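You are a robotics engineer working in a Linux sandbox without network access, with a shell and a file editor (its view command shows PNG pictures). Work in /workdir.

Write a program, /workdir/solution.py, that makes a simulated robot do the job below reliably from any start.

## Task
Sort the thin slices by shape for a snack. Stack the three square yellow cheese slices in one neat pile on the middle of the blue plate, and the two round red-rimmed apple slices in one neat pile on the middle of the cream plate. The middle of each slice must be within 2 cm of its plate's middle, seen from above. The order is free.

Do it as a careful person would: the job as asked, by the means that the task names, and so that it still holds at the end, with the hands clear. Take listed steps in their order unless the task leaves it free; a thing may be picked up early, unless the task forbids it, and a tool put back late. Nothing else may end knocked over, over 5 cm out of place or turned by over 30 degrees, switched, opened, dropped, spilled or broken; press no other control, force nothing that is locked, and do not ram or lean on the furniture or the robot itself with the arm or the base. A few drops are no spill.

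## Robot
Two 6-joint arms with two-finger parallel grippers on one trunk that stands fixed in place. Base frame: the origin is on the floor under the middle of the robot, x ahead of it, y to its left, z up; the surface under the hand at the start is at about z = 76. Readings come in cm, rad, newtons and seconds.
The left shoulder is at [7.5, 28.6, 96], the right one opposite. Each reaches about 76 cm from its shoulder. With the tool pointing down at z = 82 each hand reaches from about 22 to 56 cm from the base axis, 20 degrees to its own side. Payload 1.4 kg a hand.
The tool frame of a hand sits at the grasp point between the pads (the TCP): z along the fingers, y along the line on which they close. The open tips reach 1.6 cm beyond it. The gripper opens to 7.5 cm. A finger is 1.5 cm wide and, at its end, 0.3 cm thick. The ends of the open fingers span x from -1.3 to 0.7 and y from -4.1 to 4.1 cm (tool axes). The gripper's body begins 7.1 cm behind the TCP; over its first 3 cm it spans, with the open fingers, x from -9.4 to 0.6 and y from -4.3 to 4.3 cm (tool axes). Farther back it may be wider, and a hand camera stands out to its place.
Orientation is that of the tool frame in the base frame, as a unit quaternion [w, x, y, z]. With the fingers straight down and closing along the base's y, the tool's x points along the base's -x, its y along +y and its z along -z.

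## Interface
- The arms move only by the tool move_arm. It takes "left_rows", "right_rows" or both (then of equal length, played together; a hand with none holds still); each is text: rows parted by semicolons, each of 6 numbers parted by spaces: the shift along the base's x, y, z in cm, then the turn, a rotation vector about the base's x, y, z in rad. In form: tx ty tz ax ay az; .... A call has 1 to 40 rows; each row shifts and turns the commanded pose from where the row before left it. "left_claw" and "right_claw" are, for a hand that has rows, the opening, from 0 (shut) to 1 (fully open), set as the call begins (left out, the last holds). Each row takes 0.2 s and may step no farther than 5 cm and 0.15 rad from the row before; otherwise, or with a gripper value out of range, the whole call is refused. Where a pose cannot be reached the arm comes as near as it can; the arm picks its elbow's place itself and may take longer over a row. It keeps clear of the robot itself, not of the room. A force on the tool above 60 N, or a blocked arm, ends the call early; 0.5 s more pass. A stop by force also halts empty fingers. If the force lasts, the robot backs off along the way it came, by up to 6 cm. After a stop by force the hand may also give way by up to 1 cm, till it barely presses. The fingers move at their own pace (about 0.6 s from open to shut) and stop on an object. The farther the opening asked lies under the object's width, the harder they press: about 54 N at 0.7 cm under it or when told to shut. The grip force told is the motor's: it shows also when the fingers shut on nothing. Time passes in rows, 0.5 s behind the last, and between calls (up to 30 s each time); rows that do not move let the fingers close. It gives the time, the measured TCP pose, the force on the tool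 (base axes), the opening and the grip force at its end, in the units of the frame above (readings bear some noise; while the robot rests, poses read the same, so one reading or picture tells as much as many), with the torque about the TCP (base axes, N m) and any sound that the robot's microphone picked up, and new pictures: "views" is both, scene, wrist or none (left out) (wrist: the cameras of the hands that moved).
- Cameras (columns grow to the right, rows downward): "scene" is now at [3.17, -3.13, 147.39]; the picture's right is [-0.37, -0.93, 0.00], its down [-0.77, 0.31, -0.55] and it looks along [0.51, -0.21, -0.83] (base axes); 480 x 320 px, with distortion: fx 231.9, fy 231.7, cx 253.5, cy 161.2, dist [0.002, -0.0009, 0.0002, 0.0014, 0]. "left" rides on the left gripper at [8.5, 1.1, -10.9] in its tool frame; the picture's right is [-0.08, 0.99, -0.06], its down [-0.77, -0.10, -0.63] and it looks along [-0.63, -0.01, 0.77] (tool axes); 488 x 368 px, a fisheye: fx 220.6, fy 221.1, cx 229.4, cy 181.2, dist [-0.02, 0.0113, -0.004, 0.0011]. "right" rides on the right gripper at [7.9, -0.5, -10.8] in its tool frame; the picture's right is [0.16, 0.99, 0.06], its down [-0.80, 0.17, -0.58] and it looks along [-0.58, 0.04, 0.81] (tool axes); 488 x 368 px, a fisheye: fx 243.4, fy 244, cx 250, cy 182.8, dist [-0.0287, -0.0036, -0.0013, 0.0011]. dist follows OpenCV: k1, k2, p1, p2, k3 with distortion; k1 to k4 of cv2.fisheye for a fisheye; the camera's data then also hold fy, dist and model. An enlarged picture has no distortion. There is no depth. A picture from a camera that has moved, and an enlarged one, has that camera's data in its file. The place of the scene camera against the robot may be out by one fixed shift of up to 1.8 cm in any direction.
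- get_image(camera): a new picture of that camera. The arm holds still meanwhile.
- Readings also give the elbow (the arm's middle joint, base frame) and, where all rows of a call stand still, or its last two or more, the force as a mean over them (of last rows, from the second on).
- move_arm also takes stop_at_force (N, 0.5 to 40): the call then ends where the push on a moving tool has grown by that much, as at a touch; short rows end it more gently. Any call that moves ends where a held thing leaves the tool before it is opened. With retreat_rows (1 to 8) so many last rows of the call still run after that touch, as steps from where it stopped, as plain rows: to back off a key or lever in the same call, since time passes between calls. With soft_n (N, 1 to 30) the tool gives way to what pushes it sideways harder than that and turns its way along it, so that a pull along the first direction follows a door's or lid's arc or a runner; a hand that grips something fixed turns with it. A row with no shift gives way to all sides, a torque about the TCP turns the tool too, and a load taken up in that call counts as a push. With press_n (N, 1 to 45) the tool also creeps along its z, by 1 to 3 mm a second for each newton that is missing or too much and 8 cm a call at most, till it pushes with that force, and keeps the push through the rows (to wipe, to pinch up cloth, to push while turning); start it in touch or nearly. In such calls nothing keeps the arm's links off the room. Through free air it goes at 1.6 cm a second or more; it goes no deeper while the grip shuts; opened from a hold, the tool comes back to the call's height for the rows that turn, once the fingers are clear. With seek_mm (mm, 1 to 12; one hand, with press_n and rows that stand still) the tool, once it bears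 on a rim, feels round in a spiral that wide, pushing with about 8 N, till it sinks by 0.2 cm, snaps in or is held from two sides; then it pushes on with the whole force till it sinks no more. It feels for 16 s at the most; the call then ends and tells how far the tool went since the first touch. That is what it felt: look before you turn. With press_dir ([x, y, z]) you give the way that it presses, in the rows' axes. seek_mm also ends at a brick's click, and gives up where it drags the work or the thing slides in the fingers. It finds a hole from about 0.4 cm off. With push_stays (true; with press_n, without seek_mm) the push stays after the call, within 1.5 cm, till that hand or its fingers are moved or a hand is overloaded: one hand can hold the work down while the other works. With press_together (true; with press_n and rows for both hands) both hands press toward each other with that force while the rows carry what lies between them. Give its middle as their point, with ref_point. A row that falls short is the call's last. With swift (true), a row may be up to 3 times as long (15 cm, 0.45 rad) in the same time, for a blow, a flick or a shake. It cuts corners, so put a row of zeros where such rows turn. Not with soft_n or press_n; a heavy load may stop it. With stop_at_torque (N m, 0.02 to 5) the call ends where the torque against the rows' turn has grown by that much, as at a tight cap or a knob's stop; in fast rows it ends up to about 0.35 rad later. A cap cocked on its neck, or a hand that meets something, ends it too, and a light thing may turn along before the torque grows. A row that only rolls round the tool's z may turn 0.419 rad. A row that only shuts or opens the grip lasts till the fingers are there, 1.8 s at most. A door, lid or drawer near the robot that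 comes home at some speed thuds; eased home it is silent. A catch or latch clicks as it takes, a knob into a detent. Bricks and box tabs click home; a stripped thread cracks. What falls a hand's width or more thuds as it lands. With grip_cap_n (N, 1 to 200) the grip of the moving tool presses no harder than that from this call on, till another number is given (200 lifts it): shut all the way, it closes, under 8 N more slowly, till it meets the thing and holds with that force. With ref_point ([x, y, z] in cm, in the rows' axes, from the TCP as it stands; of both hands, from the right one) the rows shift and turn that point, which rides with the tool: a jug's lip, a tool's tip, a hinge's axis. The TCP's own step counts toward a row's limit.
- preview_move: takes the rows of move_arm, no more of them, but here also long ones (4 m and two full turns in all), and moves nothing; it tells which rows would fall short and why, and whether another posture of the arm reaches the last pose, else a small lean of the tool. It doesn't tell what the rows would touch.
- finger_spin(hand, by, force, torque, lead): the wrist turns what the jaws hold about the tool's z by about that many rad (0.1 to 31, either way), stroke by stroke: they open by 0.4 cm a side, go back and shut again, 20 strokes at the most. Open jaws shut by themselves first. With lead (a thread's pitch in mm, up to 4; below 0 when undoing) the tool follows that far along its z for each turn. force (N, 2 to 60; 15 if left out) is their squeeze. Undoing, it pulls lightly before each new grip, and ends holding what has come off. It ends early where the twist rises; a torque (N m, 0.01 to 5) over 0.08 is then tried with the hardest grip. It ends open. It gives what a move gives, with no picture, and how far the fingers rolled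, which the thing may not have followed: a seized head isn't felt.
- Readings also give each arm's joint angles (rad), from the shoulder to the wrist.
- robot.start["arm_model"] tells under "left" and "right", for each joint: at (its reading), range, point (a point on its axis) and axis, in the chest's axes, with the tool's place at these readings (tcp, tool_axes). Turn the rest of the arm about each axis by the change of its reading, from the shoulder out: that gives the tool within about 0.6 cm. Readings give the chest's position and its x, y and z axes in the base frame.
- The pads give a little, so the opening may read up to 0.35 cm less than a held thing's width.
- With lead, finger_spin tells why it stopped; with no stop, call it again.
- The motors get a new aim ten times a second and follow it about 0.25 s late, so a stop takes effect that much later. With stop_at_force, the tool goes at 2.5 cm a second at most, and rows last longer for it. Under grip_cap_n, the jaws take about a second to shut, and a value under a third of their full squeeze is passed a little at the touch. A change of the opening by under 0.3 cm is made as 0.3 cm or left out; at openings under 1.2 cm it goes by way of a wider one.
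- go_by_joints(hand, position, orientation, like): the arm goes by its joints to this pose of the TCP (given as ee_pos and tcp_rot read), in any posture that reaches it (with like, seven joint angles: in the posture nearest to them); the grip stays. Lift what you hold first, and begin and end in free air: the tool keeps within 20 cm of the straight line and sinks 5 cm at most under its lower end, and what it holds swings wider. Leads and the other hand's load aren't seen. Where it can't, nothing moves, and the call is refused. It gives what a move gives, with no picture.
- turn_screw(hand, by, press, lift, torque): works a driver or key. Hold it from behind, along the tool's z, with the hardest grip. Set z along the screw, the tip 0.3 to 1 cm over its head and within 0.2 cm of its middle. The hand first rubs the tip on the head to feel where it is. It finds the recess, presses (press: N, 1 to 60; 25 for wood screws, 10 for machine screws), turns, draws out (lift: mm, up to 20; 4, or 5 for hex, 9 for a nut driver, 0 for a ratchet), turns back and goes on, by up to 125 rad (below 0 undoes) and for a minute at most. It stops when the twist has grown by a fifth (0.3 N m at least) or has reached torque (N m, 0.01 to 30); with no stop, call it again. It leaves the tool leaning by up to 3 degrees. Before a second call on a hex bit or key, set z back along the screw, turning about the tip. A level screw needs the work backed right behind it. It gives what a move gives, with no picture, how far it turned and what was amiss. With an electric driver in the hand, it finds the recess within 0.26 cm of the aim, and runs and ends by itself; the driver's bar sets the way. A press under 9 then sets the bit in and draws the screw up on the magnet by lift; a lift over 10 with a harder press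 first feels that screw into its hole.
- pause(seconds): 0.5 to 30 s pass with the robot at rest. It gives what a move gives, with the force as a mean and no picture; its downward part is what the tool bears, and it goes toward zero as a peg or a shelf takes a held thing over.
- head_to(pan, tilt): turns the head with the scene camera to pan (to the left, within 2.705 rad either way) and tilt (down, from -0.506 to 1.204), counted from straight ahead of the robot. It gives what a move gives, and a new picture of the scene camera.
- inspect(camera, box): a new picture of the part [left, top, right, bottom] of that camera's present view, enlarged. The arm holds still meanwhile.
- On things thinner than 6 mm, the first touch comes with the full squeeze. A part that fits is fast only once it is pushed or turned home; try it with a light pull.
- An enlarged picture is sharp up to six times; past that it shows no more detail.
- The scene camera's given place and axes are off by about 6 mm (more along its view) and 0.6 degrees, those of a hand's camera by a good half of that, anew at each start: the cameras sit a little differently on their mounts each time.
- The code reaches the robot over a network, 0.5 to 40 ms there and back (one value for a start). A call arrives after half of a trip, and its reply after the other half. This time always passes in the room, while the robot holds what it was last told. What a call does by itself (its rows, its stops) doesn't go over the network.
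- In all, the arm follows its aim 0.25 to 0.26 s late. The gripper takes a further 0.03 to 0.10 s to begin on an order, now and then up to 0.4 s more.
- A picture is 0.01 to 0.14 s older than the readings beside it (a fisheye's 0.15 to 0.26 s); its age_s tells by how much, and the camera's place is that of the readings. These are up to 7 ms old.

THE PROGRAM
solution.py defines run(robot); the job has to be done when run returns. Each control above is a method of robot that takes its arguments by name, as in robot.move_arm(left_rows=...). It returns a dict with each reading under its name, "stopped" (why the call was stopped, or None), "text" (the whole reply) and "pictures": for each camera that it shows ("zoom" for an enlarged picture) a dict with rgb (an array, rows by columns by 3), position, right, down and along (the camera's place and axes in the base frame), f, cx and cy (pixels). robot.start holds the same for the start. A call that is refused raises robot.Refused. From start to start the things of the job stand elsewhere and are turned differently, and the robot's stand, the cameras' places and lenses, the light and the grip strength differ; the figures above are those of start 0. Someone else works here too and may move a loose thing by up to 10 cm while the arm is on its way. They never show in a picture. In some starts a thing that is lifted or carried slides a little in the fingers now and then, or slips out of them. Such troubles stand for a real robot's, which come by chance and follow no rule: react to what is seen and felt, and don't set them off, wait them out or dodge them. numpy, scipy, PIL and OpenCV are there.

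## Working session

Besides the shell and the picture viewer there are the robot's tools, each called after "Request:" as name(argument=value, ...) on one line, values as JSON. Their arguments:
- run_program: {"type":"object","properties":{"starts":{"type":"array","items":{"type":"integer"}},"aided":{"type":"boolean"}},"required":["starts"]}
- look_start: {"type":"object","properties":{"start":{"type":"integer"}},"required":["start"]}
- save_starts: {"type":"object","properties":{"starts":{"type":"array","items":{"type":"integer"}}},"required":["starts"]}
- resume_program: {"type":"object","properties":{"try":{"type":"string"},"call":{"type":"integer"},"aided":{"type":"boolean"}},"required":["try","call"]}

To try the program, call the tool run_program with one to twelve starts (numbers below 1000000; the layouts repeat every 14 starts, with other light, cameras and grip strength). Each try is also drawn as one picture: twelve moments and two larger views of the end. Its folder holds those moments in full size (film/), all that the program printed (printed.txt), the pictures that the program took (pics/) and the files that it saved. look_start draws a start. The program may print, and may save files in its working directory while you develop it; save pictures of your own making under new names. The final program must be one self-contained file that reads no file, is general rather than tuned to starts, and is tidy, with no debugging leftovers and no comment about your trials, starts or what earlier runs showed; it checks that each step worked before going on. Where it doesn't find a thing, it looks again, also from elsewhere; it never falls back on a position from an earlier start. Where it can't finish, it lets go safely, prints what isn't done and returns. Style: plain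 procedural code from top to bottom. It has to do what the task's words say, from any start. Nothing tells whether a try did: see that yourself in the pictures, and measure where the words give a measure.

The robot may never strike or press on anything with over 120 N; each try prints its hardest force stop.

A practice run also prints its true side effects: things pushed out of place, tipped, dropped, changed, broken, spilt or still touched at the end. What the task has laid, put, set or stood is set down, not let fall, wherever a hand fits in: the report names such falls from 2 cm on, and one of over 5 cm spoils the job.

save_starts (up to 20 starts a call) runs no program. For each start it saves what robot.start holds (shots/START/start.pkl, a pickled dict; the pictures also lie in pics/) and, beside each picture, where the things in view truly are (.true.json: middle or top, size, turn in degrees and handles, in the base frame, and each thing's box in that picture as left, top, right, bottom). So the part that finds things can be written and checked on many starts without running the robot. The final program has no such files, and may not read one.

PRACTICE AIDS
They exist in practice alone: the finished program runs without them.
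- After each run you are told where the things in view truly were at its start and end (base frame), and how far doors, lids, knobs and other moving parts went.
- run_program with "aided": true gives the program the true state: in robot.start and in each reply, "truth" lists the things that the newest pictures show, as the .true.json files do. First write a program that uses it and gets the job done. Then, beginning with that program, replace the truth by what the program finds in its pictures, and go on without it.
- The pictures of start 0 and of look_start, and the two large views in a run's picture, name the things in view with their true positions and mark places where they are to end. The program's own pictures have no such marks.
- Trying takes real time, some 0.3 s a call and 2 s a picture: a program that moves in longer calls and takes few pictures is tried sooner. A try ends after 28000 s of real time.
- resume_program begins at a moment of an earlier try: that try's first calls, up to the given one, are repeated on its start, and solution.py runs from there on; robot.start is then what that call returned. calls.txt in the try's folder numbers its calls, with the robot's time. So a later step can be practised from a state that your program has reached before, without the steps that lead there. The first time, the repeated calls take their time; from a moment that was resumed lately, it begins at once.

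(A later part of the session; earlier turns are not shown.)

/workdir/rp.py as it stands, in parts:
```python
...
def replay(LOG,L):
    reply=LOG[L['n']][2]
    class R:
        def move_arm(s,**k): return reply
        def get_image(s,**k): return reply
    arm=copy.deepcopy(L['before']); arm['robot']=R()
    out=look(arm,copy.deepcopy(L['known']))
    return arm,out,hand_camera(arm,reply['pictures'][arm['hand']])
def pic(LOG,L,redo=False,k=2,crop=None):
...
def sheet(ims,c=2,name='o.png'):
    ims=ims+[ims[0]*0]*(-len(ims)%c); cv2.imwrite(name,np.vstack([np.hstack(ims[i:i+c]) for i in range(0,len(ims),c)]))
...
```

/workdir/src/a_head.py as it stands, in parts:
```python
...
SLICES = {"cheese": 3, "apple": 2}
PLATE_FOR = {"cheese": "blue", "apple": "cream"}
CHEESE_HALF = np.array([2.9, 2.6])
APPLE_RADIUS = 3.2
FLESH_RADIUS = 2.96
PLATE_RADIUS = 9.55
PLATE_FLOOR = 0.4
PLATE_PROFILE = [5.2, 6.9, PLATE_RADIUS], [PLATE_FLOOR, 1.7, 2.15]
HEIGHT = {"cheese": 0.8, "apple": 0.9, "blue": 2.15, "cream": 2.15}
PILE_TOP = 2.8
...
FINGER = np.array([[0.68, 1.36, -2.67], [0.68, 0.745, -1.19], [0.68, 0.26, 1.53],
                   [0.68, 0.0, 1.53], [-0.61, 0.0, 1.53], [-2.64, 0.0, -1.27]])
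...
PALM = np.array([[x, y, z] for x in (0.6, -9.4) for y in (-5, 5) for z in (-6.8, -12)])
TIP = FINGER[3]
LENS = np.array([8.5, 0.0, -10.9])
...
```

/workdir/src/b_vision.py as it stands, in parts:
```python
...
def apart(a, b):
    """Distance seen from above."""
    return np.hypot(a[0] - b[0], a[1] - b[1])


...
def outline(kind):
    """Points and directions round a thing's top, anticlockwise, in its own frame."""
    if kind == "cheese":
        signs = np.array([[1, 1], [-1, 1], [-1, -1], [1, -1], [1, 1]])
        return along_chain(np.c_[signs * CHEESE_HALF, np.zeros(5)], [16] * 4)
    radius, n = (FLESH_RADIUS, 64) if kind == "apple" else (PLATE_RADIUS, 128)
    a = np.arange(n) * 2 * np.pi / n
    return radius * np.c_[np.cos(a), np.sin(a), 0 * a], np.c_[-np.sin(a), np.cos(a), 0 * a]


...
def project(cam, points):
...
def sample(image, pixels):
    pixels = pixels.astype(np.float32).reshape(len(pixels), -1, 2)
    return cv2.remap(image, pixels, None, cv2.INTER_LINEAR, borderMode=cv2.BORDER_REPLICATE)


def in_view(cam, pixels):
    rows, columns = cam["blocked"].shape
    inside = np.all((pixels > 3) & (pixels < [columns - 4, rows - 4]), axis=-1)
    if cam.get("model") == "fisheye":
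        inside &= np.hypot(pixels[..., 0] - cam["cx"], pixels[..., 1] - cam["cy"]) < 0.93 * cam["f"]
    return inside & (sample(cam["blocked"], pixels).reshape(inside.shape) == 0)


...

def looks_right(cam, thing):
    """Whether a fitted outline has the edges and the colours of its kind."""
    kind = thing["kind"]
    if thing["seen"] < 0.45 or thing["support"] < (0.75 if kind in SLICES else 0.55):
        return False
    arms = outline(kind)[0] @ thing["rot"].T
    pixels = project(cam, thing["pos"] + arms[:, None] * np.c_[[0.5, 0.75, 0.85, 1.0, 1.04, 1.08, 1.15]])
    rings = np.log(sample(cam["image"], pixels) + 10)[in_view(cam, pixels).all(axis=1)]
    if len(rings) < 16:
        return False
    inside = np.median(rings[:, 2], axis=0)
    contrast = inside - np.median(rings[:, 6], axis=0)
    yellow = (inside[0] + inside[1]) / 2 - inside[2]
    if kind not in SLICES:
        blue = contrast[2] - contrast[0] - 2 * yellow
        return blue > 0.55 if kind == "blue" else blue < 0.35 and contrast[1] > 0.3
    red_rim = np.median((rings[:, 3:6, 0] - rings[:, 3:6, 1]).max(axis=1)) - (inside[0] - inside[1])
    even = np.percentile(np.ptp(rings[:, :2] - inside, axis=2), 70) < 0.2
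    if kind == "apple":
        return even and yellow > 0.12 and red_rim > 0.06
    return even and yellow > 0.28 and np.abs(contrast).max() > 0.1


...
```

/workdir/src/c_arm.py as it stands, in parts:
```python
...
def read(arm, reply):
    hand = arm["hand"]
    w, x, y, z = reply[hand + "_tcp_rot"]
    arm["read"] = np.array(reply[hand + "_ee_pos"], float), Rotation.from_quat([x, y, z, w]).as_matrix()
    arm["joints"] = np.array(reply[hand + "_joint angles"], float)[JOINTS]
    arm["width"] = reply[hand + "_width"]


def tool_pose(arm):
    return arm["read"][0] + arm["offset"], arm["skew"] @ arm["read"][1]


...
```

```bash
cd /workdir && cat dev.py exp.py rp.py lib.py t6.py
```

```text
import pickle as _pk, time as _tm, copy as _cp, traceback as _tb
np.set_printoptions(precision=2,suppress=True,linewidth=220)
_LOG=[]; _LOOKS=[]; _T=[0]
class _Log:
    def __init__(s,r): s.r=r; s.start=r.start; s.Refused=r.Refused; _LOG.append(('start',{},r.start))
    def __getattr__(s,n):
        def f(**k):
            o=getattr(s.r,n)(**k); _LOG.append((n,k,o)); _T[0]=o.get('time_s',_T[0])
            if o.get('stopped') or (n=='move_arm' and 'out of reach' in o['text']) or 'sound' in o['text'].lower(): print('   !!',len(_LOG)-1,n,o.get('stopped'),o['text'][:300].replace('\n',' | '))
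            if n=='preview_move': print('   preview',o['text'][:400].replace('\n',' | '))
            return o
        return f
def _fmt(t):
    return '%s(%.1f,%.1f,%.2f y%.0f t%.0f s%.2f v%.1f r%.0f)'%(t['kind'][:2],*t['pos'],np.degrees(yaw_of(t['rot']))%180 if t['kind']=='cheese' else 0,np.degrees(np.arccos(min(1,t['rot'][2,2]))),t.get('support',0),t.get('seen',0),t.get('range',0))
def _state(arm): return _cp.deepcopy({k:v for k,v in arm.items() if k!='robot'})
_look=look
def look(arm,known):
    before=_state(arm); t0=_tm.time(); o=_look(arm,known); n=len(_LOG)-1
    _LOOKS.append(dict(n=n,before=before,after=_state(arm),known=_cp.deepcopy(known),out=_cp.deepcopy(o)))
    p,R=tool_pose(arm); h=arm['held']
    print(' look',n,'%.0fs'%_T[0],arm['hand'][0],'tip',p+R@TIP,'hd %.0f pt %.0f'%(np.degrees(heading_of(R)),np.degrees(np.arccos(-R[2,2]))),'off %.2f'%arm['offset'][2],'skew',np.degrees(turn_vector(arm['skew']))[:2],'w %.2f'%arm['width'],
          ('held',h['pos'],np.degrees((R@h['rot'][:,2])@turn(heading_of(R)*UP))[:2]) if h else '')
    print('      ',' '.join(_fmt(t) for t in o if t['fresh']))
    return o
_survey=survey
def survey(*a):
    o=_survey(*a); print('SURVEY',len(_LOG)-1,' '.join(_fmt(t) for t in o)); return o
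_plan=plan
def plan(*a):
    t0=_tm.process_time(); m=_plan(*a)
    print('PLAN %.1fs'%(_tm.process_time()-t0),m and (m['arm']['hand'],_fmt(m['thing']),'cost %.1f hd %.0f pitch %.0f puthd %.0f'%(m['cost'],np.degrees(heading_of(m['grasp'][1])),np.degrees(m['pitch']),np.degrees(heading_of(m['put'][1]))),m['spot'])); return m
_sf=set_fingers
def set_fingers(arm,o):
    _sf(arm,o); print(' fingers',len(_LOG)-1,o,'->',arm['width'],_LOG[-1][2][arm['hand']+'_finger_force'])
_cp_=check_pile
def check_pile(job,things,kind):
    o=_cp_(job,things,kind); pl=plate_for(kind,things); print(' pile',kind,o,job['count'],job['untidy'],[t['pos']-pl['pos']+[0,0,2.15] for t in lying_on(pl,things)]); return o
_run=run
def run(robot):
    L=_Log(robot)
    try: _run(L)
    except Exception: print(_tb.format_exc()); print('CRASH')
    finally: _pk.dump((_LOG,_LOOKS),open('log.pkl','wb'))

def touch(arm):
    seq=[]
    for i in range(14):
        play_rows(arm,[raised(arm['aim'],-.075),raised(arm['aim'],-.15)])
        f=_LOG[-1][2][arm['hand']+'_ft_force'][2]; seq.append((arm['read'][0][2],f))
        if len(seq)>=4 and seq[-4][0]-seq[-1][0]<.08 and f>seq[0][1]+3: break
    print('  touch',' '.join('%.2f/%.1f'%(z-seq[-1][0],f) for z,f in seq))
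def run(robot):
    arms = [new_arm(robot, hand) for hand in SIDE]
    for arm in arms:
        arm["failed"] = []
        calibrate(arm, robot.start["pictures"][arm["hand"]])
        park(arm)
    all_ = survey(robot, arms, [(0.0, 1.1)])
    rng=np.random.default_rng(int(abs(arms[0]['joints'][0])*1e4+all_[0]['pos'][0]*100))
    for t in sorted(all_,key=lambda t:-t['pos'][1]):
        arm=arms[0] if t['pos'][1]>0 else arms[1]
        if t['pos'][1]<=0 and arms[0]['read'][0][1]<40: park(arms[0])
        isplate=t['kind'] not in SLICES
        virt=lambda t: dict(t,kind='apple',pos=t['pos']+(0.45+.9-2.15)*UP) if isplate else t
        opts=[]
        for pitch in np.radians([5,10,15,20,25,30,35]):
            o=[(strain(arm,g)+(0 if isplate else crowding([x for x in all_ if x is not t],g)),h,pitch) for h in np.arange(24)*np.pi/12 for g in [grasp_pose(virt(t),h,pitch)]]
            c,h,p=min(o)
            if c<3: opts.append((heading_of(grasp_pose(virt(t),h,p)[1]),p))
        if not opts: continue
        h,p=opts[rng.integers(len(opts))]
        things=all_; thing=t; ok=True
        print('== ',t['kind'],arm['hand'],np.degrees([h,p]))
        for height in (7,2.5,1.5,.55):
            g=raised(grasp_pose(virt(thing),h,p),height)
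            if not (glide(arm,g) if height>2 else settle(arm,g)): ok=False; break
            if height==2.5: continue
            things=look(arm,things); thing=found_again(things,thing,5)
            if thing is None: ok=False; break
        if ok:
            touch(arm); things=look(arm,things); thing=found_again(things,thing,5)
            if thing:
                pos,rot=tool_pose(arm); tips=pos+np.array([[.68,3.9,1.53],[.68,-3.9,1.53]])@rot.T
                print('CONTACT',len(_LOG)-1,t['kind'],arm['hand'],'pitch %.0f'%np.degrees(p),tips[:,2]-(virt(thing)['pos'][2]-HEIGHT[virt(thing)['kind']]),tips[:,2])
                if not isplate:
                    z=arm['read'][0][2]; g=grasp_pose(thing,h,p); g=(np.r_[g[0][:2],pos[2]+.25],g[1]); settle(arm,g)
                    W=6.4 if t['kind']=='apple' else (5.8 if abs(thing['rot'][:,0]@rot[:,1])>.7 else 5.2)
                    for mode in range(4):
                        claw,cap=[(0,5),((W-.45)/7.5,5),((W-.35)/7.5,200),(0,3)][mode]
                        out=[]
                        for i in range(3):
                            t0=_T[0]; play_rows(arm,[arm['aim']],**({'grip_cap_n':cap,arm['hand']+'_claw':claw} if i==0 else {}))
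                            out.append('%.1fs %.2f %.1fN'%(_T[0]-t0,arm['width']-W,_LOG[-1][2][arm['hand']+'_finger_force']))
                        print('GRIP',t['kind'],W,'mode',mode,'dz %.2f'%(arm['read'][0][2]-z),' | '.join(out))
                        play_rows(arm,[arm['aim']],**{arm['hand']+'_claw':1})
        rise(arm,HOVER)
    for arm in arms: park(arm)
from lib import *
import copy,sys
def load(run):
    return pickle.load(open(glob.glob(f'/workdir/runs/{run}*/log.pkl')[0],'rb'))
def replay(LOG,L):
    reply=LOG[L['n']][2]
    class R:
        def move_arm(s,**k): return reply
        def get_image(s,**k): return reply
    arm=copy.deepcopy(L['before']); arm['robot']=R()
    out=look(arm,copy.deepcopy(L['known']))
    return arm,out,hand_camera(arm,reply['pictures'][arm['hand']])
def pic(LOG,L,redo=False,k=2,crop=None):
    if redo: arm,out,cam=replay(LOG,L)
    else: arm,out=L['after'],L['out']; cam=hand_camera(arm,LOG[L['n']][2]['pictures'][arm['hand']])
    im=cv2.resize(np.clip(cam['rgb'][:,:,::-1]*(200/np.percentile(cam['rgb'],99)),0,255).astype(np.uint8),None,fx=k,fy=k,interpolation=cv2.INTER_CUBIC)
    draw(cam,[t for t in out if t['fresh']],k,(0,255,0),im); 
    p,R=tool_pose(arm); h=arm['held']
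    if h: draw(cam,[dict(kind=h['kind'],pos=p+R@h['pos'],rot=R@h['rot'])],k,(255,0,255),im)
    if crop: im=im[crop[1]*k:crop[3]*k,crop[0]*k:crop[2]*k].copy()
    cv2.putText(im,str(L['n']),(5,25),0,.8,(255,255,255),2)
    return im
def sheet(ims,c=2,name='o.png'):
    ims=ims+[ims[0]*0]*(-len(ims)%c); cv2.imwrite(name,np.vstack([np.hstack(ims[i:i+c]) for i in range(0,len(ims),c)]))
if __name__=='__main__':
    LOG,LK=load(sys.argv[1]); ns=[int(a) for a in sys.argv[2:] if a.isdigit()]
    sheet([pic(LOG,L,'redo' in sys.argv,2,None if 'full' in sys.argv else (70,20,430,290)) for L in LK if L['n'] in ns],2 if 'full' in sys.argv or len(ns)<5 else 3)
import glob
for f in sorted(glob.glob('/workdir/src/*.py')): exec(compile(open(f).read(),f,'exec'))
import pickle,json
np.set_printoptions(precision=2,suppress=True,linewidth=220)
def truth(s):
    seen={}
    for c in ['scene','left','right']:
        for t in json.load(open(f'/workdir/shots/{s}/pics/000_{c}.true.json'))['things']:
            seen[tuple(t['centre'])]=t
    return conv(seen.values())
def conv(ts):
    out=[]; ts=list(ts)
    pl=sorted([t for t in ts if 'plate' in t['name']],key=lambda t:-t['centre'][1])
    for t in ts:
        k='cheese' if 'cheese' in t['name'] else 'apple' if 'apple' in t['name'] else ('blue' if t is pl[0] else 'cream')
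        out.append(dict(kind=k,pos=np.array([*t['centre'][:2],t['foot_top_z'][1]]),rot=turn(np.radians(t['yaw'])*UP)))
    return out
def draw(cam,things,k=2,col=(0,255,0),im=None):
    if im is None: im=cv2.resize(cam['rgb'][:,:,::-1],None,fx=k,fy=k,interpolation=cv2.INTER_CUBIC)
    for t in things:
        P=t['pos']+outline(t['kind'])[0]@t['rot'].T
        for p in project(cam,P): cv2.circle(im,tuple(np.round((p+.5)*k-.5).astype(int).tolist()),1,col,-1)
    return im
def tool(r,h):
    q=r[h+'_tcp_rot']; return np.array(r[h+'_ee_pos'],float),Rotation.from_quat([*q[1:],q[0]]).as_matrix()
from rp import *
import re
C=[]
for run in sorted(glob.glob('runs/010_*')):
    LOG,LK=pickle.load(open(run+'/log.pkl','rb'))
    for l in open(run+'/printed.txt'):
        if l.startswith('CONTACT'):
            w=l.split(); n=int(w[1]); L=[L for L in LK if L['n']==n][0]
            C.append((run,w[2],float(re.search(r'\[ ?([-\d.]+)',l).group(1)),LOG,L))
if __name__=='__main__':
    ims=[]
    for run,k,b,LOG,L in sorted([c for c in C if c[1]=='cheese'],key=lambda c:c[2])[:9]:
        arm=L['after']; cam=hand_camera(arm,LOG[L['n']][2]['pictures'][arm['hand']])
        t=min(L['out'],key=lambda t:apart(t['pos'],tool_pose(arm)[0])); x,y=project(cam,t['pos']).astype(int)
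        im=pic(LOG,L,False,5,(x-65,y-55,x+65,y+50)); cv2.putText(im,'%s %.2f'%(run[-6:],b),(200,25),0,.8,(255,255,255),2); ims.append(im)
    sheet(ims,3)
```

```bash
cd /workdir && grep -h -E "^GRIP apple|!!" runs/010_*/printed.txt | cut -c1-220; ls runs; cat runs/010_start3/calls.txt | sed -n 1,5p
```

```text
GRIP apple 6.4 mode 0 dz 0.77 5.3s -6.40 8.7N | 0.7s -6.40 9.0N | 0.7s -6.40 8.8N
GRIP apple 6.4 mode 1 dz 0.79 1.5s -0.44 0.0N | 0.7s -0.44 0.0N | 0.7s -0.44 0.1N
GRIP apple 6.4 mode 2 dz 0.78 1.0s -0.35 0.1N | 0.7s -0.35 0.0N | 0.7s -0.35 0.1N
GRIP apple 6.4 mode 3 dz 0.78 5.2s -6.40 0.1N | 0.7s -6.40 0.0N | 0.7s -6.40 0.0N
   !! 131 move_arm None time_s: 170.1 | left_ee_pos: [22.78, 2.07, 82.16] | left_tcp_rot: [0.105, 0.757, 0.643, -0.044] | left_ft_force: [-1.4, 2.9, 2.0] | left_moment: [0.05, 0.07, 0.01] | left_width: 7.5 | left_finger_
   !! 140 move_arm None time_s: 189.9 | left_ee_pos: [25.03, 44.64, 97.81] | left_tcp_rot: [0.049, -0.142, 0.988, -0.031] | left_ft_force: [-2.9, -2.9, -1.4] | left_moment: [0.02, -0.08, -0.03] | left_width: 7.5 | left_f
GRIP apple 6.4 mode 0 dz 0.29 1.7s -0.41 4.8N | 0.7s -0.41 4.1N | 0.8s -0.41 4.8N
GRIP apple 6.4 mode 1 dz 0.29 1.8s -0.41 4.4N | 0.7s -0.41 3.8N | 0.7s -0.41 4.5N
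   !! 70 move_arm stopped in row 1 (left hand): the held thing left the tool; the commanded pose is now the measured one time_s: 90.9 | left_ee_pos: [33.32, 7.24, 77.43] | left_tcp_rot: [0.139, 0.492, 0.855, -0.093] | le
GRIP apple 6.4 mode 2 dz 0.28 1.5s -0.37 0.1N | 0.7s -0.37 0.0N | 0.7s -0.37 0.1N
GRIP apple 6.4 mode 3 dz 0.27 2.1s -0.70 8.2N | 1.3s -0.70 6.8N | 0.8s -0.70 6.7N
GRIP apple 6.4 mode 0 dz 0.27 1.6s -0.33 4.0N | 0.7s -0.33 4.0N | 0.7s -0.33 3.7N
GRIP apple 6.4 mode 1 dz 0.27 1.5s -0.33 3.6N | 0.7s -0.33 3.6N | 0.8s -0.33 3.9N
   !! 128 move_arm stopped in row 1 (right hand): the held thing left the tool; the commanded pose is now the measured one time_s: 172.2 | left_ee_pos: [25.16, 44.65, 96.99] | left_tcp_rot: [-0.011, -0.148, 0.989, 0.004]
GRIP apple 6.4 mode 2 dz 0.27 1.6s -0.37 5.4N | 0.8s -0.37 4.7N | 0.7s -0.37 4.8N
GRIP apple 6.4 mode 3 dz 0.27 1.6s -0.30 3.6N | 0.7s -0.30 4.4N | 0.8s -0.30 4.2N
GRIP apple 6.4 mode 0 dz 0.29 1.7s -0.39 4.8N | 0.7s -0.39 4.9N | 0.7s -0.39 4.9N
   !! 147 move_arm stopped in row 1 (right hand): the held thing left the tool; the commanded pose is now the measured one time_s: 189.8 | left_ee_pos: [25.16, 44.75, 96.91] | left_tcp_rot: [-0.007, -0.146, 0.989, 0.014]
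GRIP apple 6.4 mode 1 dz 0.34 1.8s -0.49 9.2N | 1.5s -0.44 0.1N | 0.7s -0.44 0.1N
GRIP apple 6.4 mode 2 dz 0.34 0.9s -0.34 0.1N | 0.7s -0.34 0.0N | 0.7s -0.34 0.1N
GRIP apple 6.4 mode 3 dz 0.34 1.9s -0.79 3.2N | 0.7s -0.79 3.3N | 0.7s -0.79 3.6N
GRIP apple 6.4 mode 0 dz 0.23 1.6s -0.26 4.0N | 0.7s -0.26 4.5N | 0.8s -0.26 4.5N
GRIP apple 6.4 mode 1 dz 0.23 1.4s -0.26 4.1N | 0.7s -0.26 4.9N | 0.8s -0.26 4.5N
GRIP apple 6.4 mode 2 dz 0.22 1.2s -0.31 6.6N | 0.7s -0.31 5.8N | 0.8s -0.31 5.6N
GRIP apple 6.4 mode 3 dz 0.24 1.4s -0.28 10.8N | 0.7s -0.36 7.3N | 0.8s -0.36 7.1N
GRIP apple 6.4 mode 0 dz 0.38 1.6s -0.30 3.6N | 0.7s -0.30 3.5N | 0.8s -0.30 3.5N
GRIP apple 6.4 mode 1 dz 0.36 1.4s -0.31 3.6N | 0.7s -0.31 3.9N | 0.8s -0.31 4.0N
   !! 208 move_arm stopped in row 1 (right hand): the held thing left the tool; the commanded pose is now the measured one time_s: 267.4 | left_ee_pos: [25.02, 44.78, 97.67] | left_tcp_rot: [-0.029, -0.149, 0.988, 0.014]
GRIP apple 6.4 mode 2 dz 0.34 1.6s -0.38 5.7N | 0.7s -0.38 5.4N | 0.8s -0.38 5.7N
GRIP apple 6.4 mode 3 dz 0.34 1.6s -0.31 3.6N | 0.7s -0.31 3.6N | 0.8s -0.31 3.4N
002_start0
003_start3
007_start1
007_start6
008_start1
008_start6
008_start9
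009_start0
010_start1
010_start2
010_start3
010_start4
1 3.7 s move_arm
2 8.0 s move_arm
3 9.2 s head_to
4 9.2 s inspect
5 14.0 s move_arm
```

```bash
cd /workdir && cat > t8.py <<'EOF'
from t6 import *
import lib,rp,itertools
G=lib.__dict__
def ev(ch,fl,pr,ph):
    G['CHEESE_HALF']=np.array([2.9,2.6])-ch; G['FLESH_RADIUS']=fl; G['PLATE_RADIUS']=pr; G['HEIGHT']['blue']=G['HEIGHT']['cream']=ph
    res={}
    for run,k,b,LOG,L in C:
        arm,out,cam=replay(LOG,L); pos,rot=tool_pose(arm)
        t=min([t for t in out if t['kind']==k],key=lambda t:apart(t['pos'],pos))
        tips=pos+np.array([[.68,3.9,1.53],[.68,-3.9,1.53]])@rot.T
        pitch=np.degrees(np.arccos(-rot[2,2]))
        res.setdefault(k if k in SLICES else 'plate',[]).append((pitch,tips[:,2].min()-(t['pos'][2]-G['HEIGHT'][k]),tips[:,2].min(),run[-1],arm['hand'][0]))
    print('==',ch,fl,pr,ph)
    for k,v in res.items():
        v=sorted(v); a=np.array([x[:3] for x in v])
        print(k,'rel mean %.2f sd %.2f | abs mean %.2f sd %.2f'%(a[:,1].mean(),a[:,1].std(),a[:,2].mean(),a[:,2].std()),' '.join('%.0f%s%s:%.2f/%.2f'%(x[0],x[4],x[3],x[1],x[2]) for x in v))
ev(0,2.96,9.55,2.15); ev(.03,2.935,9.485,1.83); ev(.06,2.92,9.485,1.83)
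EOF
python t8.py
```

```text
== 0 2.96 9.55 2.15
cheese rel mean 0.35 sd 0.14 | abs mean 0.36 sd 0.15 4r3:0.36/0.51 7l4:0.10/0.10 10l4:0.50/0.50 11r2:0.51/0.51 14r1:0.50/0.50 15l3:0.21/0.22 17l1:0.35/0.34 20l3:0.23/0.19 21r4:0.46/0.44 21l2:0.23/0.23
apple rel mean 0.21 sd 0.03 | abs mean 0.23 sd 0.05 5l1:0.23/0.33 20l2:0.23/0.25 20r3:0.23/0.20 20r2:0.22/0.22 31l4:0.20/0.20 31r4:0.15/0.16
plate rel mean 1.04 sd 0.06 | abs mean 1.03 sd 0.07 5r1:1.15/1.15 11l4:0.95/0.95 14l1:0.96/0.96 16r4:1.09/1.07 21r2:1.08/1.08 25l2:1.03/1.06 26r3:0.99/0.95 26l3:1.05/1.05
== 0.03 2.935 9.485 1.83
cheese rel mean 0.24 sd 0.14 | abs mean 0.25 sd 0.14 4r3:0.23/0.40 7l4:-0.02/-0.02 10l4:0.39/0.39 11r2:0.40/0.40 14r1:0.39/0.39 15l3:0.11/0.13 17l1:0.25/0.25 20l3:0.14/0.10 20r4:0.34/0.28 21l2:0.15/0.15
apple rel mean 0.14 sd 0.03 | abs mean 0.14 sd 0.05 5l1:0.15/0.23 20l2:0.16/0.17 20r3:0.16/0.12 20r2:0.14/0.14 31l4:0.14/0.14 31r4:0.07/0.07
plate rel mean 0.57 sd 0.27 | abs mean 0.62 sd 0.17 5r1:0.76/0.76 11l4:0.56/0.57 14l1:0.62/0.62 16r4:0.71/0.70 21r2:0.70/0.70 25r3:-0.11/0.19 25l2:0.67/0.72 26l3:0.68/0.68
== 0.06 2.92 9.485 1.83
cheese rel mean 0.13 sd 0.13 | abs mean 0.14 sd 0.14 4r3:0.11/0.28 7l4:-0.14/-0.14 10l4:0.27/0.27 11r2:0.27/0.27 14r1:0.29/0.29 15l3:0.02/0.04 17l1:0.16/0.15 20l3:0.05/0.03 21r4:0.25/0.20 21l2:0.04/0.04
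apple rel mean 0.10 sd 0.03 | abs mean 0.10 sd 0.04 5l1:0.10/0.16 20l2:0.12/0.11 20r3:0.12/0.07 20r2:0.10/0.10 31l4:0.12/0.13 31r4:0.03/0.03
plate rel mean 0.57 sd 0.27 | abs mean 0.62 sd 0.17 5r1:0.76/0.76 11l4:0.56/0.57 14l1:0.62/0.62 16r4:0.71/0.70 21r2:0.70/0.70 25r3:-0.11/0.19 25l2:0.67/0.72 26l3:0.68/0.68
```

```bash
cd /workdir && python - <<'EOF'
import re
s=open('src/a_head.py').read()
s=s.replace("CHEESE_HALF = np.array([2.9, 2.6])","CHEESE_HALF = np.array([2.85, 2.55])").replace("FLESH_RADIUS = 2.96","FLESH_RADIUS = 2.935").replace("PLATE_RADIUS = 9.55","PLATE_RADIUS = 9.485").replace("PLATE_FLOOR = 0.4\n","PLATE_FLOOR = 0.45\n")
s=s.replace('"blue": 2.15, "cream": 2.15}','"blue": 1.83, "cream": 1.83}').replace("TIP = FINGER[3]","TIP = np.array([0.68, 0.0, 1.67])")
open('src/a_head.py','w').write(s)
EOF
cat > t9.py <<'EOF'
from t6 import *
ims=[]
for run,k,b,LOG,L in C:
    if k not in SLICES and run[-1] in '32':
        arm,out,cam=replay(LOG,L); print(run,k,[(t['kind'],t['pos'],round(t['support'],2),round(t['seen'],2),round(t['merit'],2)) for t in out if t['fresh']], tool_pose(arm)[0])
        ims.append(pic(LOG,L,True,2))
sheet(ims,2)
EOF
python t9.py
```

```text
runs/010_start2 blue [('cream', array([ 49.59, -15.65,   1.83]), np.float64(1.0), np.float64(0.61), np.float64(0.93)), ('blue', array([51.12,  5.5 ,  1.88]), np.float64(0.98), np.float64(0.8), np.float64(0.86))] [50.88  5.65  2.4 ]
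runs/010_start2 cream [('cream', array([ 50.25, -16.62,   1.83]), np.float64(0.97), np.float64(0.8), np.float64(0.87))] [ 50.63 -16.62   2.38]
runs/010_start3 blue [('blue', array([51.22, 15.12,  1.83]), np.float64(0.93), np.float64(0.82), np.float64(0.82))] [51.06 15.19  2.37]
runs/010_start3 cream [('blue', array([52.33, 13.16,  1.83]), np.float64(0.75), np.float64(0.49), np.float64(0.68))] [49.6  -8.08  1.95]
```

View /workdir/o.png

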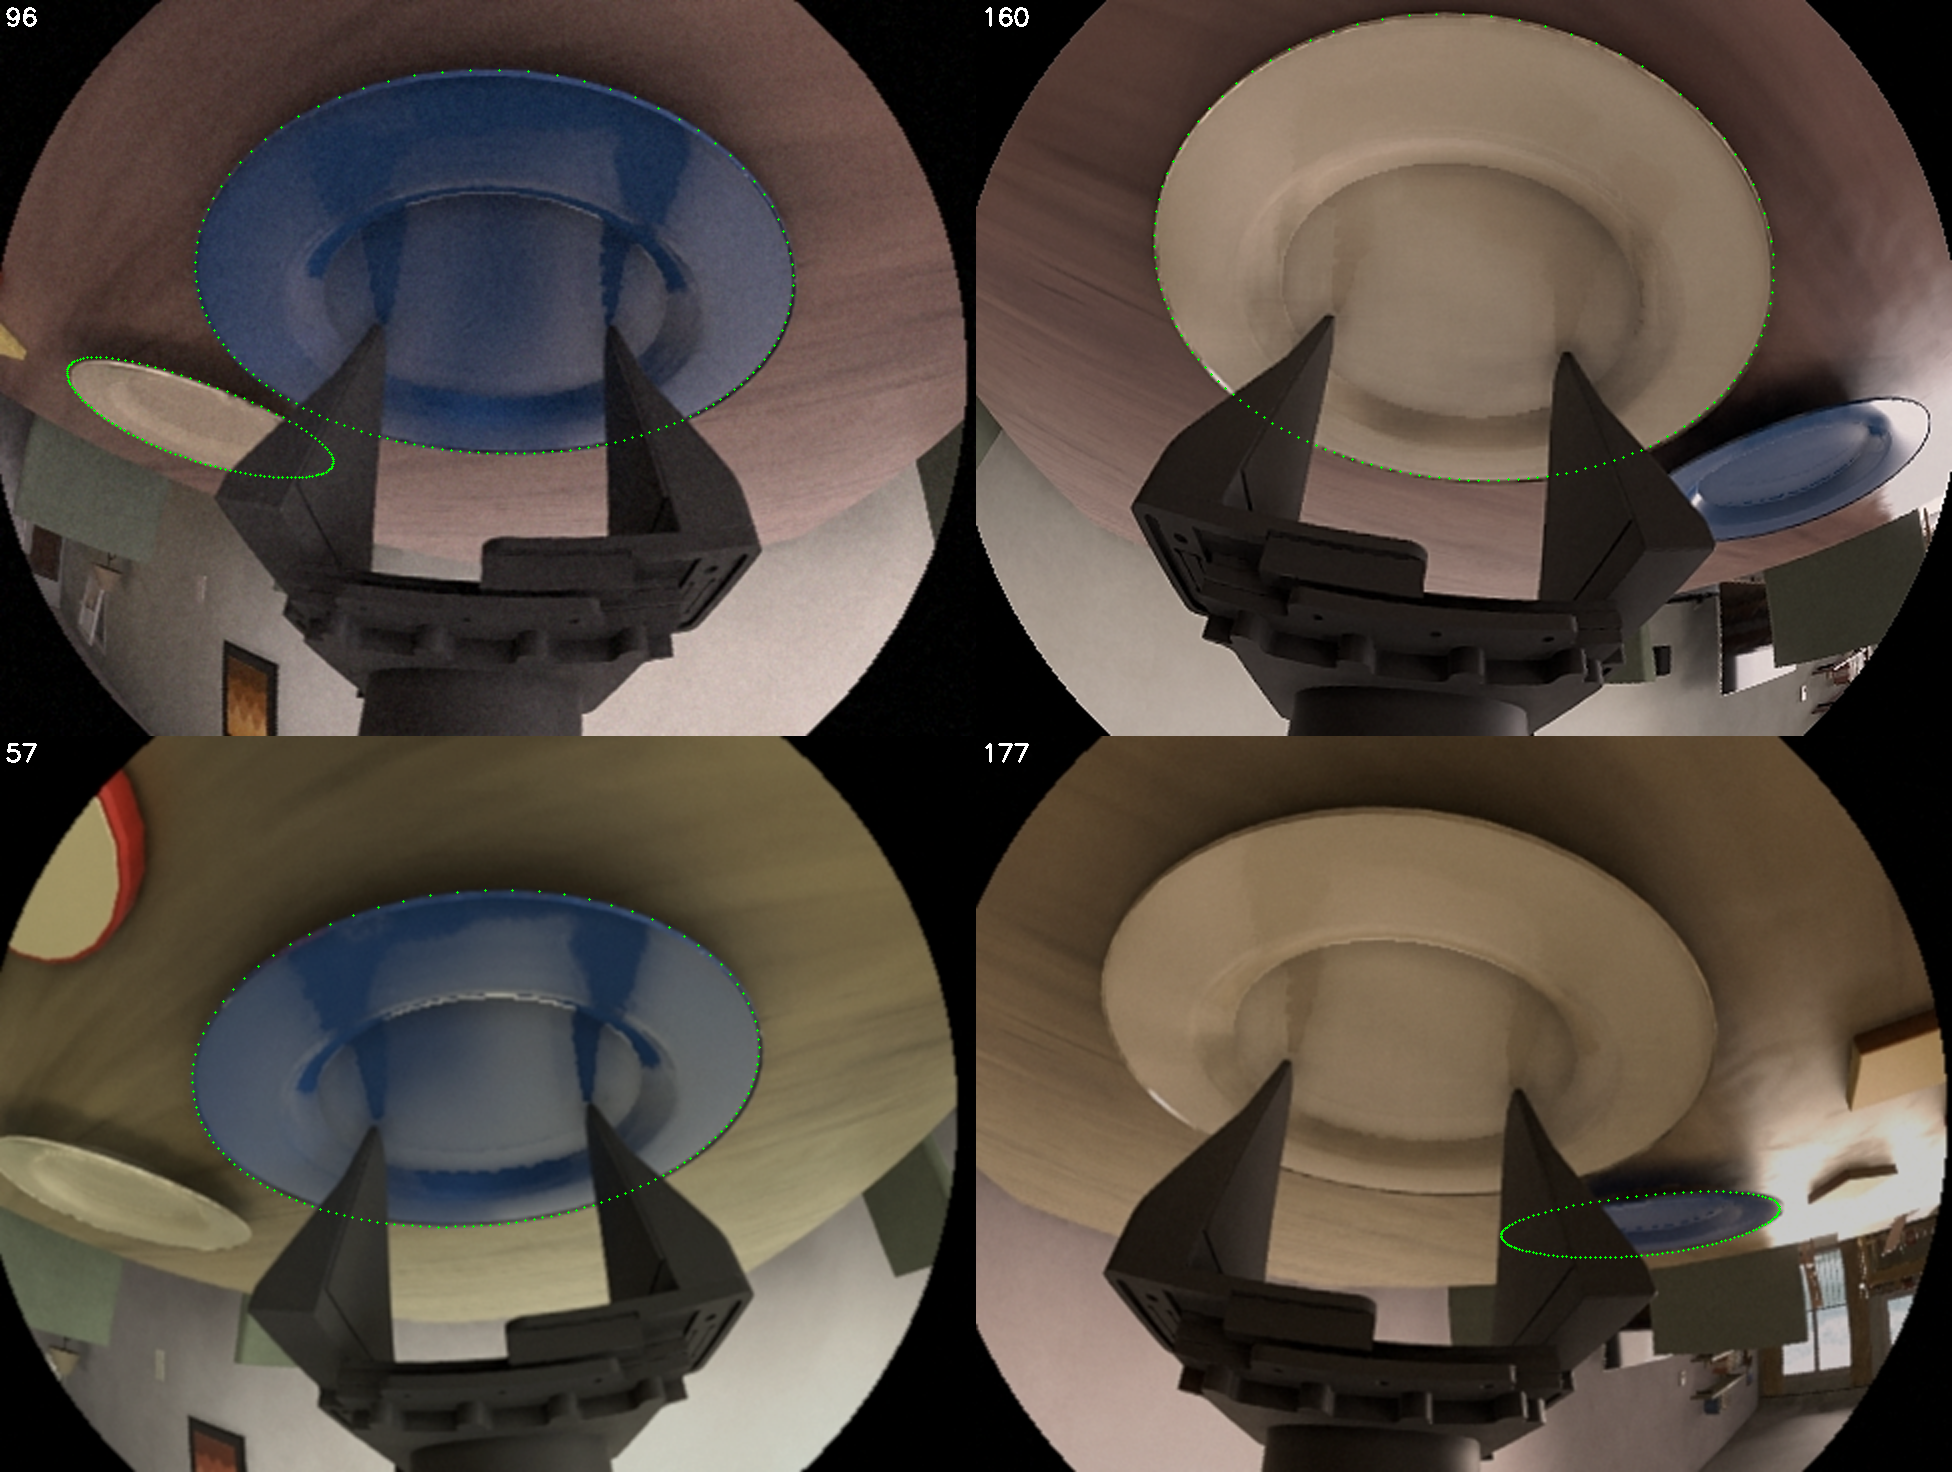

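```bash
cd /workdir && cat > t9.py <<'EOF'
from t6 import *
import lib
G=lib.__dict__
old=G['looks_right']
def lr(cam,thing):
    o=old(cam,thing); kind=thing['kind']
    if kind=='cream' and thing['support']>.5:
        arms = outline(kind)[0] @ thing["rot"].T
        pixels = project(cam, thing["pos"] + arms[:, None] * np.c_[[0.5, 0.75, 0.85, 1.0, 1.04, 1.08, 1.15]])
        rings = np.log(sample(cam["image"], pixels) + 10)[in_view(cam, pixels).all(axis=1)]
        inside = np.median(rings[:, 2], axis=0); contrast = inside - np.median(rings[:, 6], axis=0)
        print('   ',o,thing['pos'],'sup %.2f seen %.2f rng %.0f'%(thing['support'],thing['seen'],thing['range']),contrast,np.median(rings[:,2]-rings[:,4],axis=0),np.exp(inside))
    return o
G['looks_right']=lr
for run,k,b,LOG,L in C:
    if k=='cream':
        print(run); arm,out,cam=replay(LOG,L)
EOF
python t9.py
```

```text
runs/010_start1
    True [ 50.52 -10.18   2.17] sup 0.97 seen 0.79 rng 14 [0.33 0.44 0.57] [0.4  0.49 0.59] [125.22 117.72 115.42]
    True [ 50.52 -10.19   2.17] sup 0.97 seen 0.79 rng 14 [0.33 0.44 0.57] [0.4  0.49 0.59] [125.26 117.76 115.49]
runs/010_start2
    False [51.34  4.23  2.78] sup 0.92 seen 0.38 rng 28 [-0.31  0.01  0.24] [-0.23 -0.    0.19] [79.07 83.67 97.61]
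    True [ 50.25 -16.62   2.14] sup 0.97 seen 0.80 rng 14 [0.52 0.66 0.62] [0.58 0.7  0.65] [157.95 137.66 120.47]
    True [ 50.25 -16.62   2.14] sup 0.97 seen 0.80 rng 14 [0.52 0.66 0.62] [0.58 0.7  0.65] [157.92 137.6  120.42]
runs/010_start3
    False [49.8  -8.    2.09] sup 0.91 seen 0.83 rng 14 [0.25 0.27 0.3 ] [0.37 0.42 0.47] [188.12 160.54 127.45]
    False [49.8  -7.99  2.11] sup 0.96 seen 0.83 rng 14 [0.25 0.26 0.25] [0.37 0.42 0.47] [186.62 158.35 126.06]
    False [35.68 11.44  1.54] sup 0.57 seen 0.41 rng 27 [1.22 1.1  0.84] [0.82 0.85 0.87] [250.3  229.59 205.47]
    False [49.79 -7.97  1.52] sup 0.89 seen 0.83 rng 14 [0.24 0.25 0.28] [0.36 0.4  0.45] [186.52 158.37 125.96]
    False [49.79 -7.99  1.5 ] sup 0.96 seen 0.83 rng 14 [0.25 0.26 0.26] [0.37 0.41 0.48] [186.7  158.44 126.1 ]
    False [55.02 13.87  1.5 ] sup 0.65 seen 0.52 rng 33 [-0.02 -0.02  0.11] [0.08 0.09 0.17] [90.31 87.68 98.33]
runs/010_start4
    True [53.57 -4.08  2.11] sup 0.96 seen 0.80 rng 14 [0.29 0.36 0.44] [0.41 0.47 0.55] [148.97 154.1  132.9 ]
    True [53.57 -4.08  2.11] sup 0.96 seen 0.80 rng 14 [0.3  0.36 0.44] [0.41 0.47 0.55] [148.95 154.01 132.82]
    False [36.79 15.7   1.32] sup 0.63 seen 0.32 rng 28 [nan nan nan] [nan nan nan] [nan nan nan]
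numpy/_core/fromnumeric.py:3860: RuntimeWarning: Mean of empty slice.
  return _methods._mean(a, axis=axis, dtype=dtype,
numpy/_core/_methods.py:136: RuntimeWarning: invalid value encountered in divide
  ret = um.true_divide(
```

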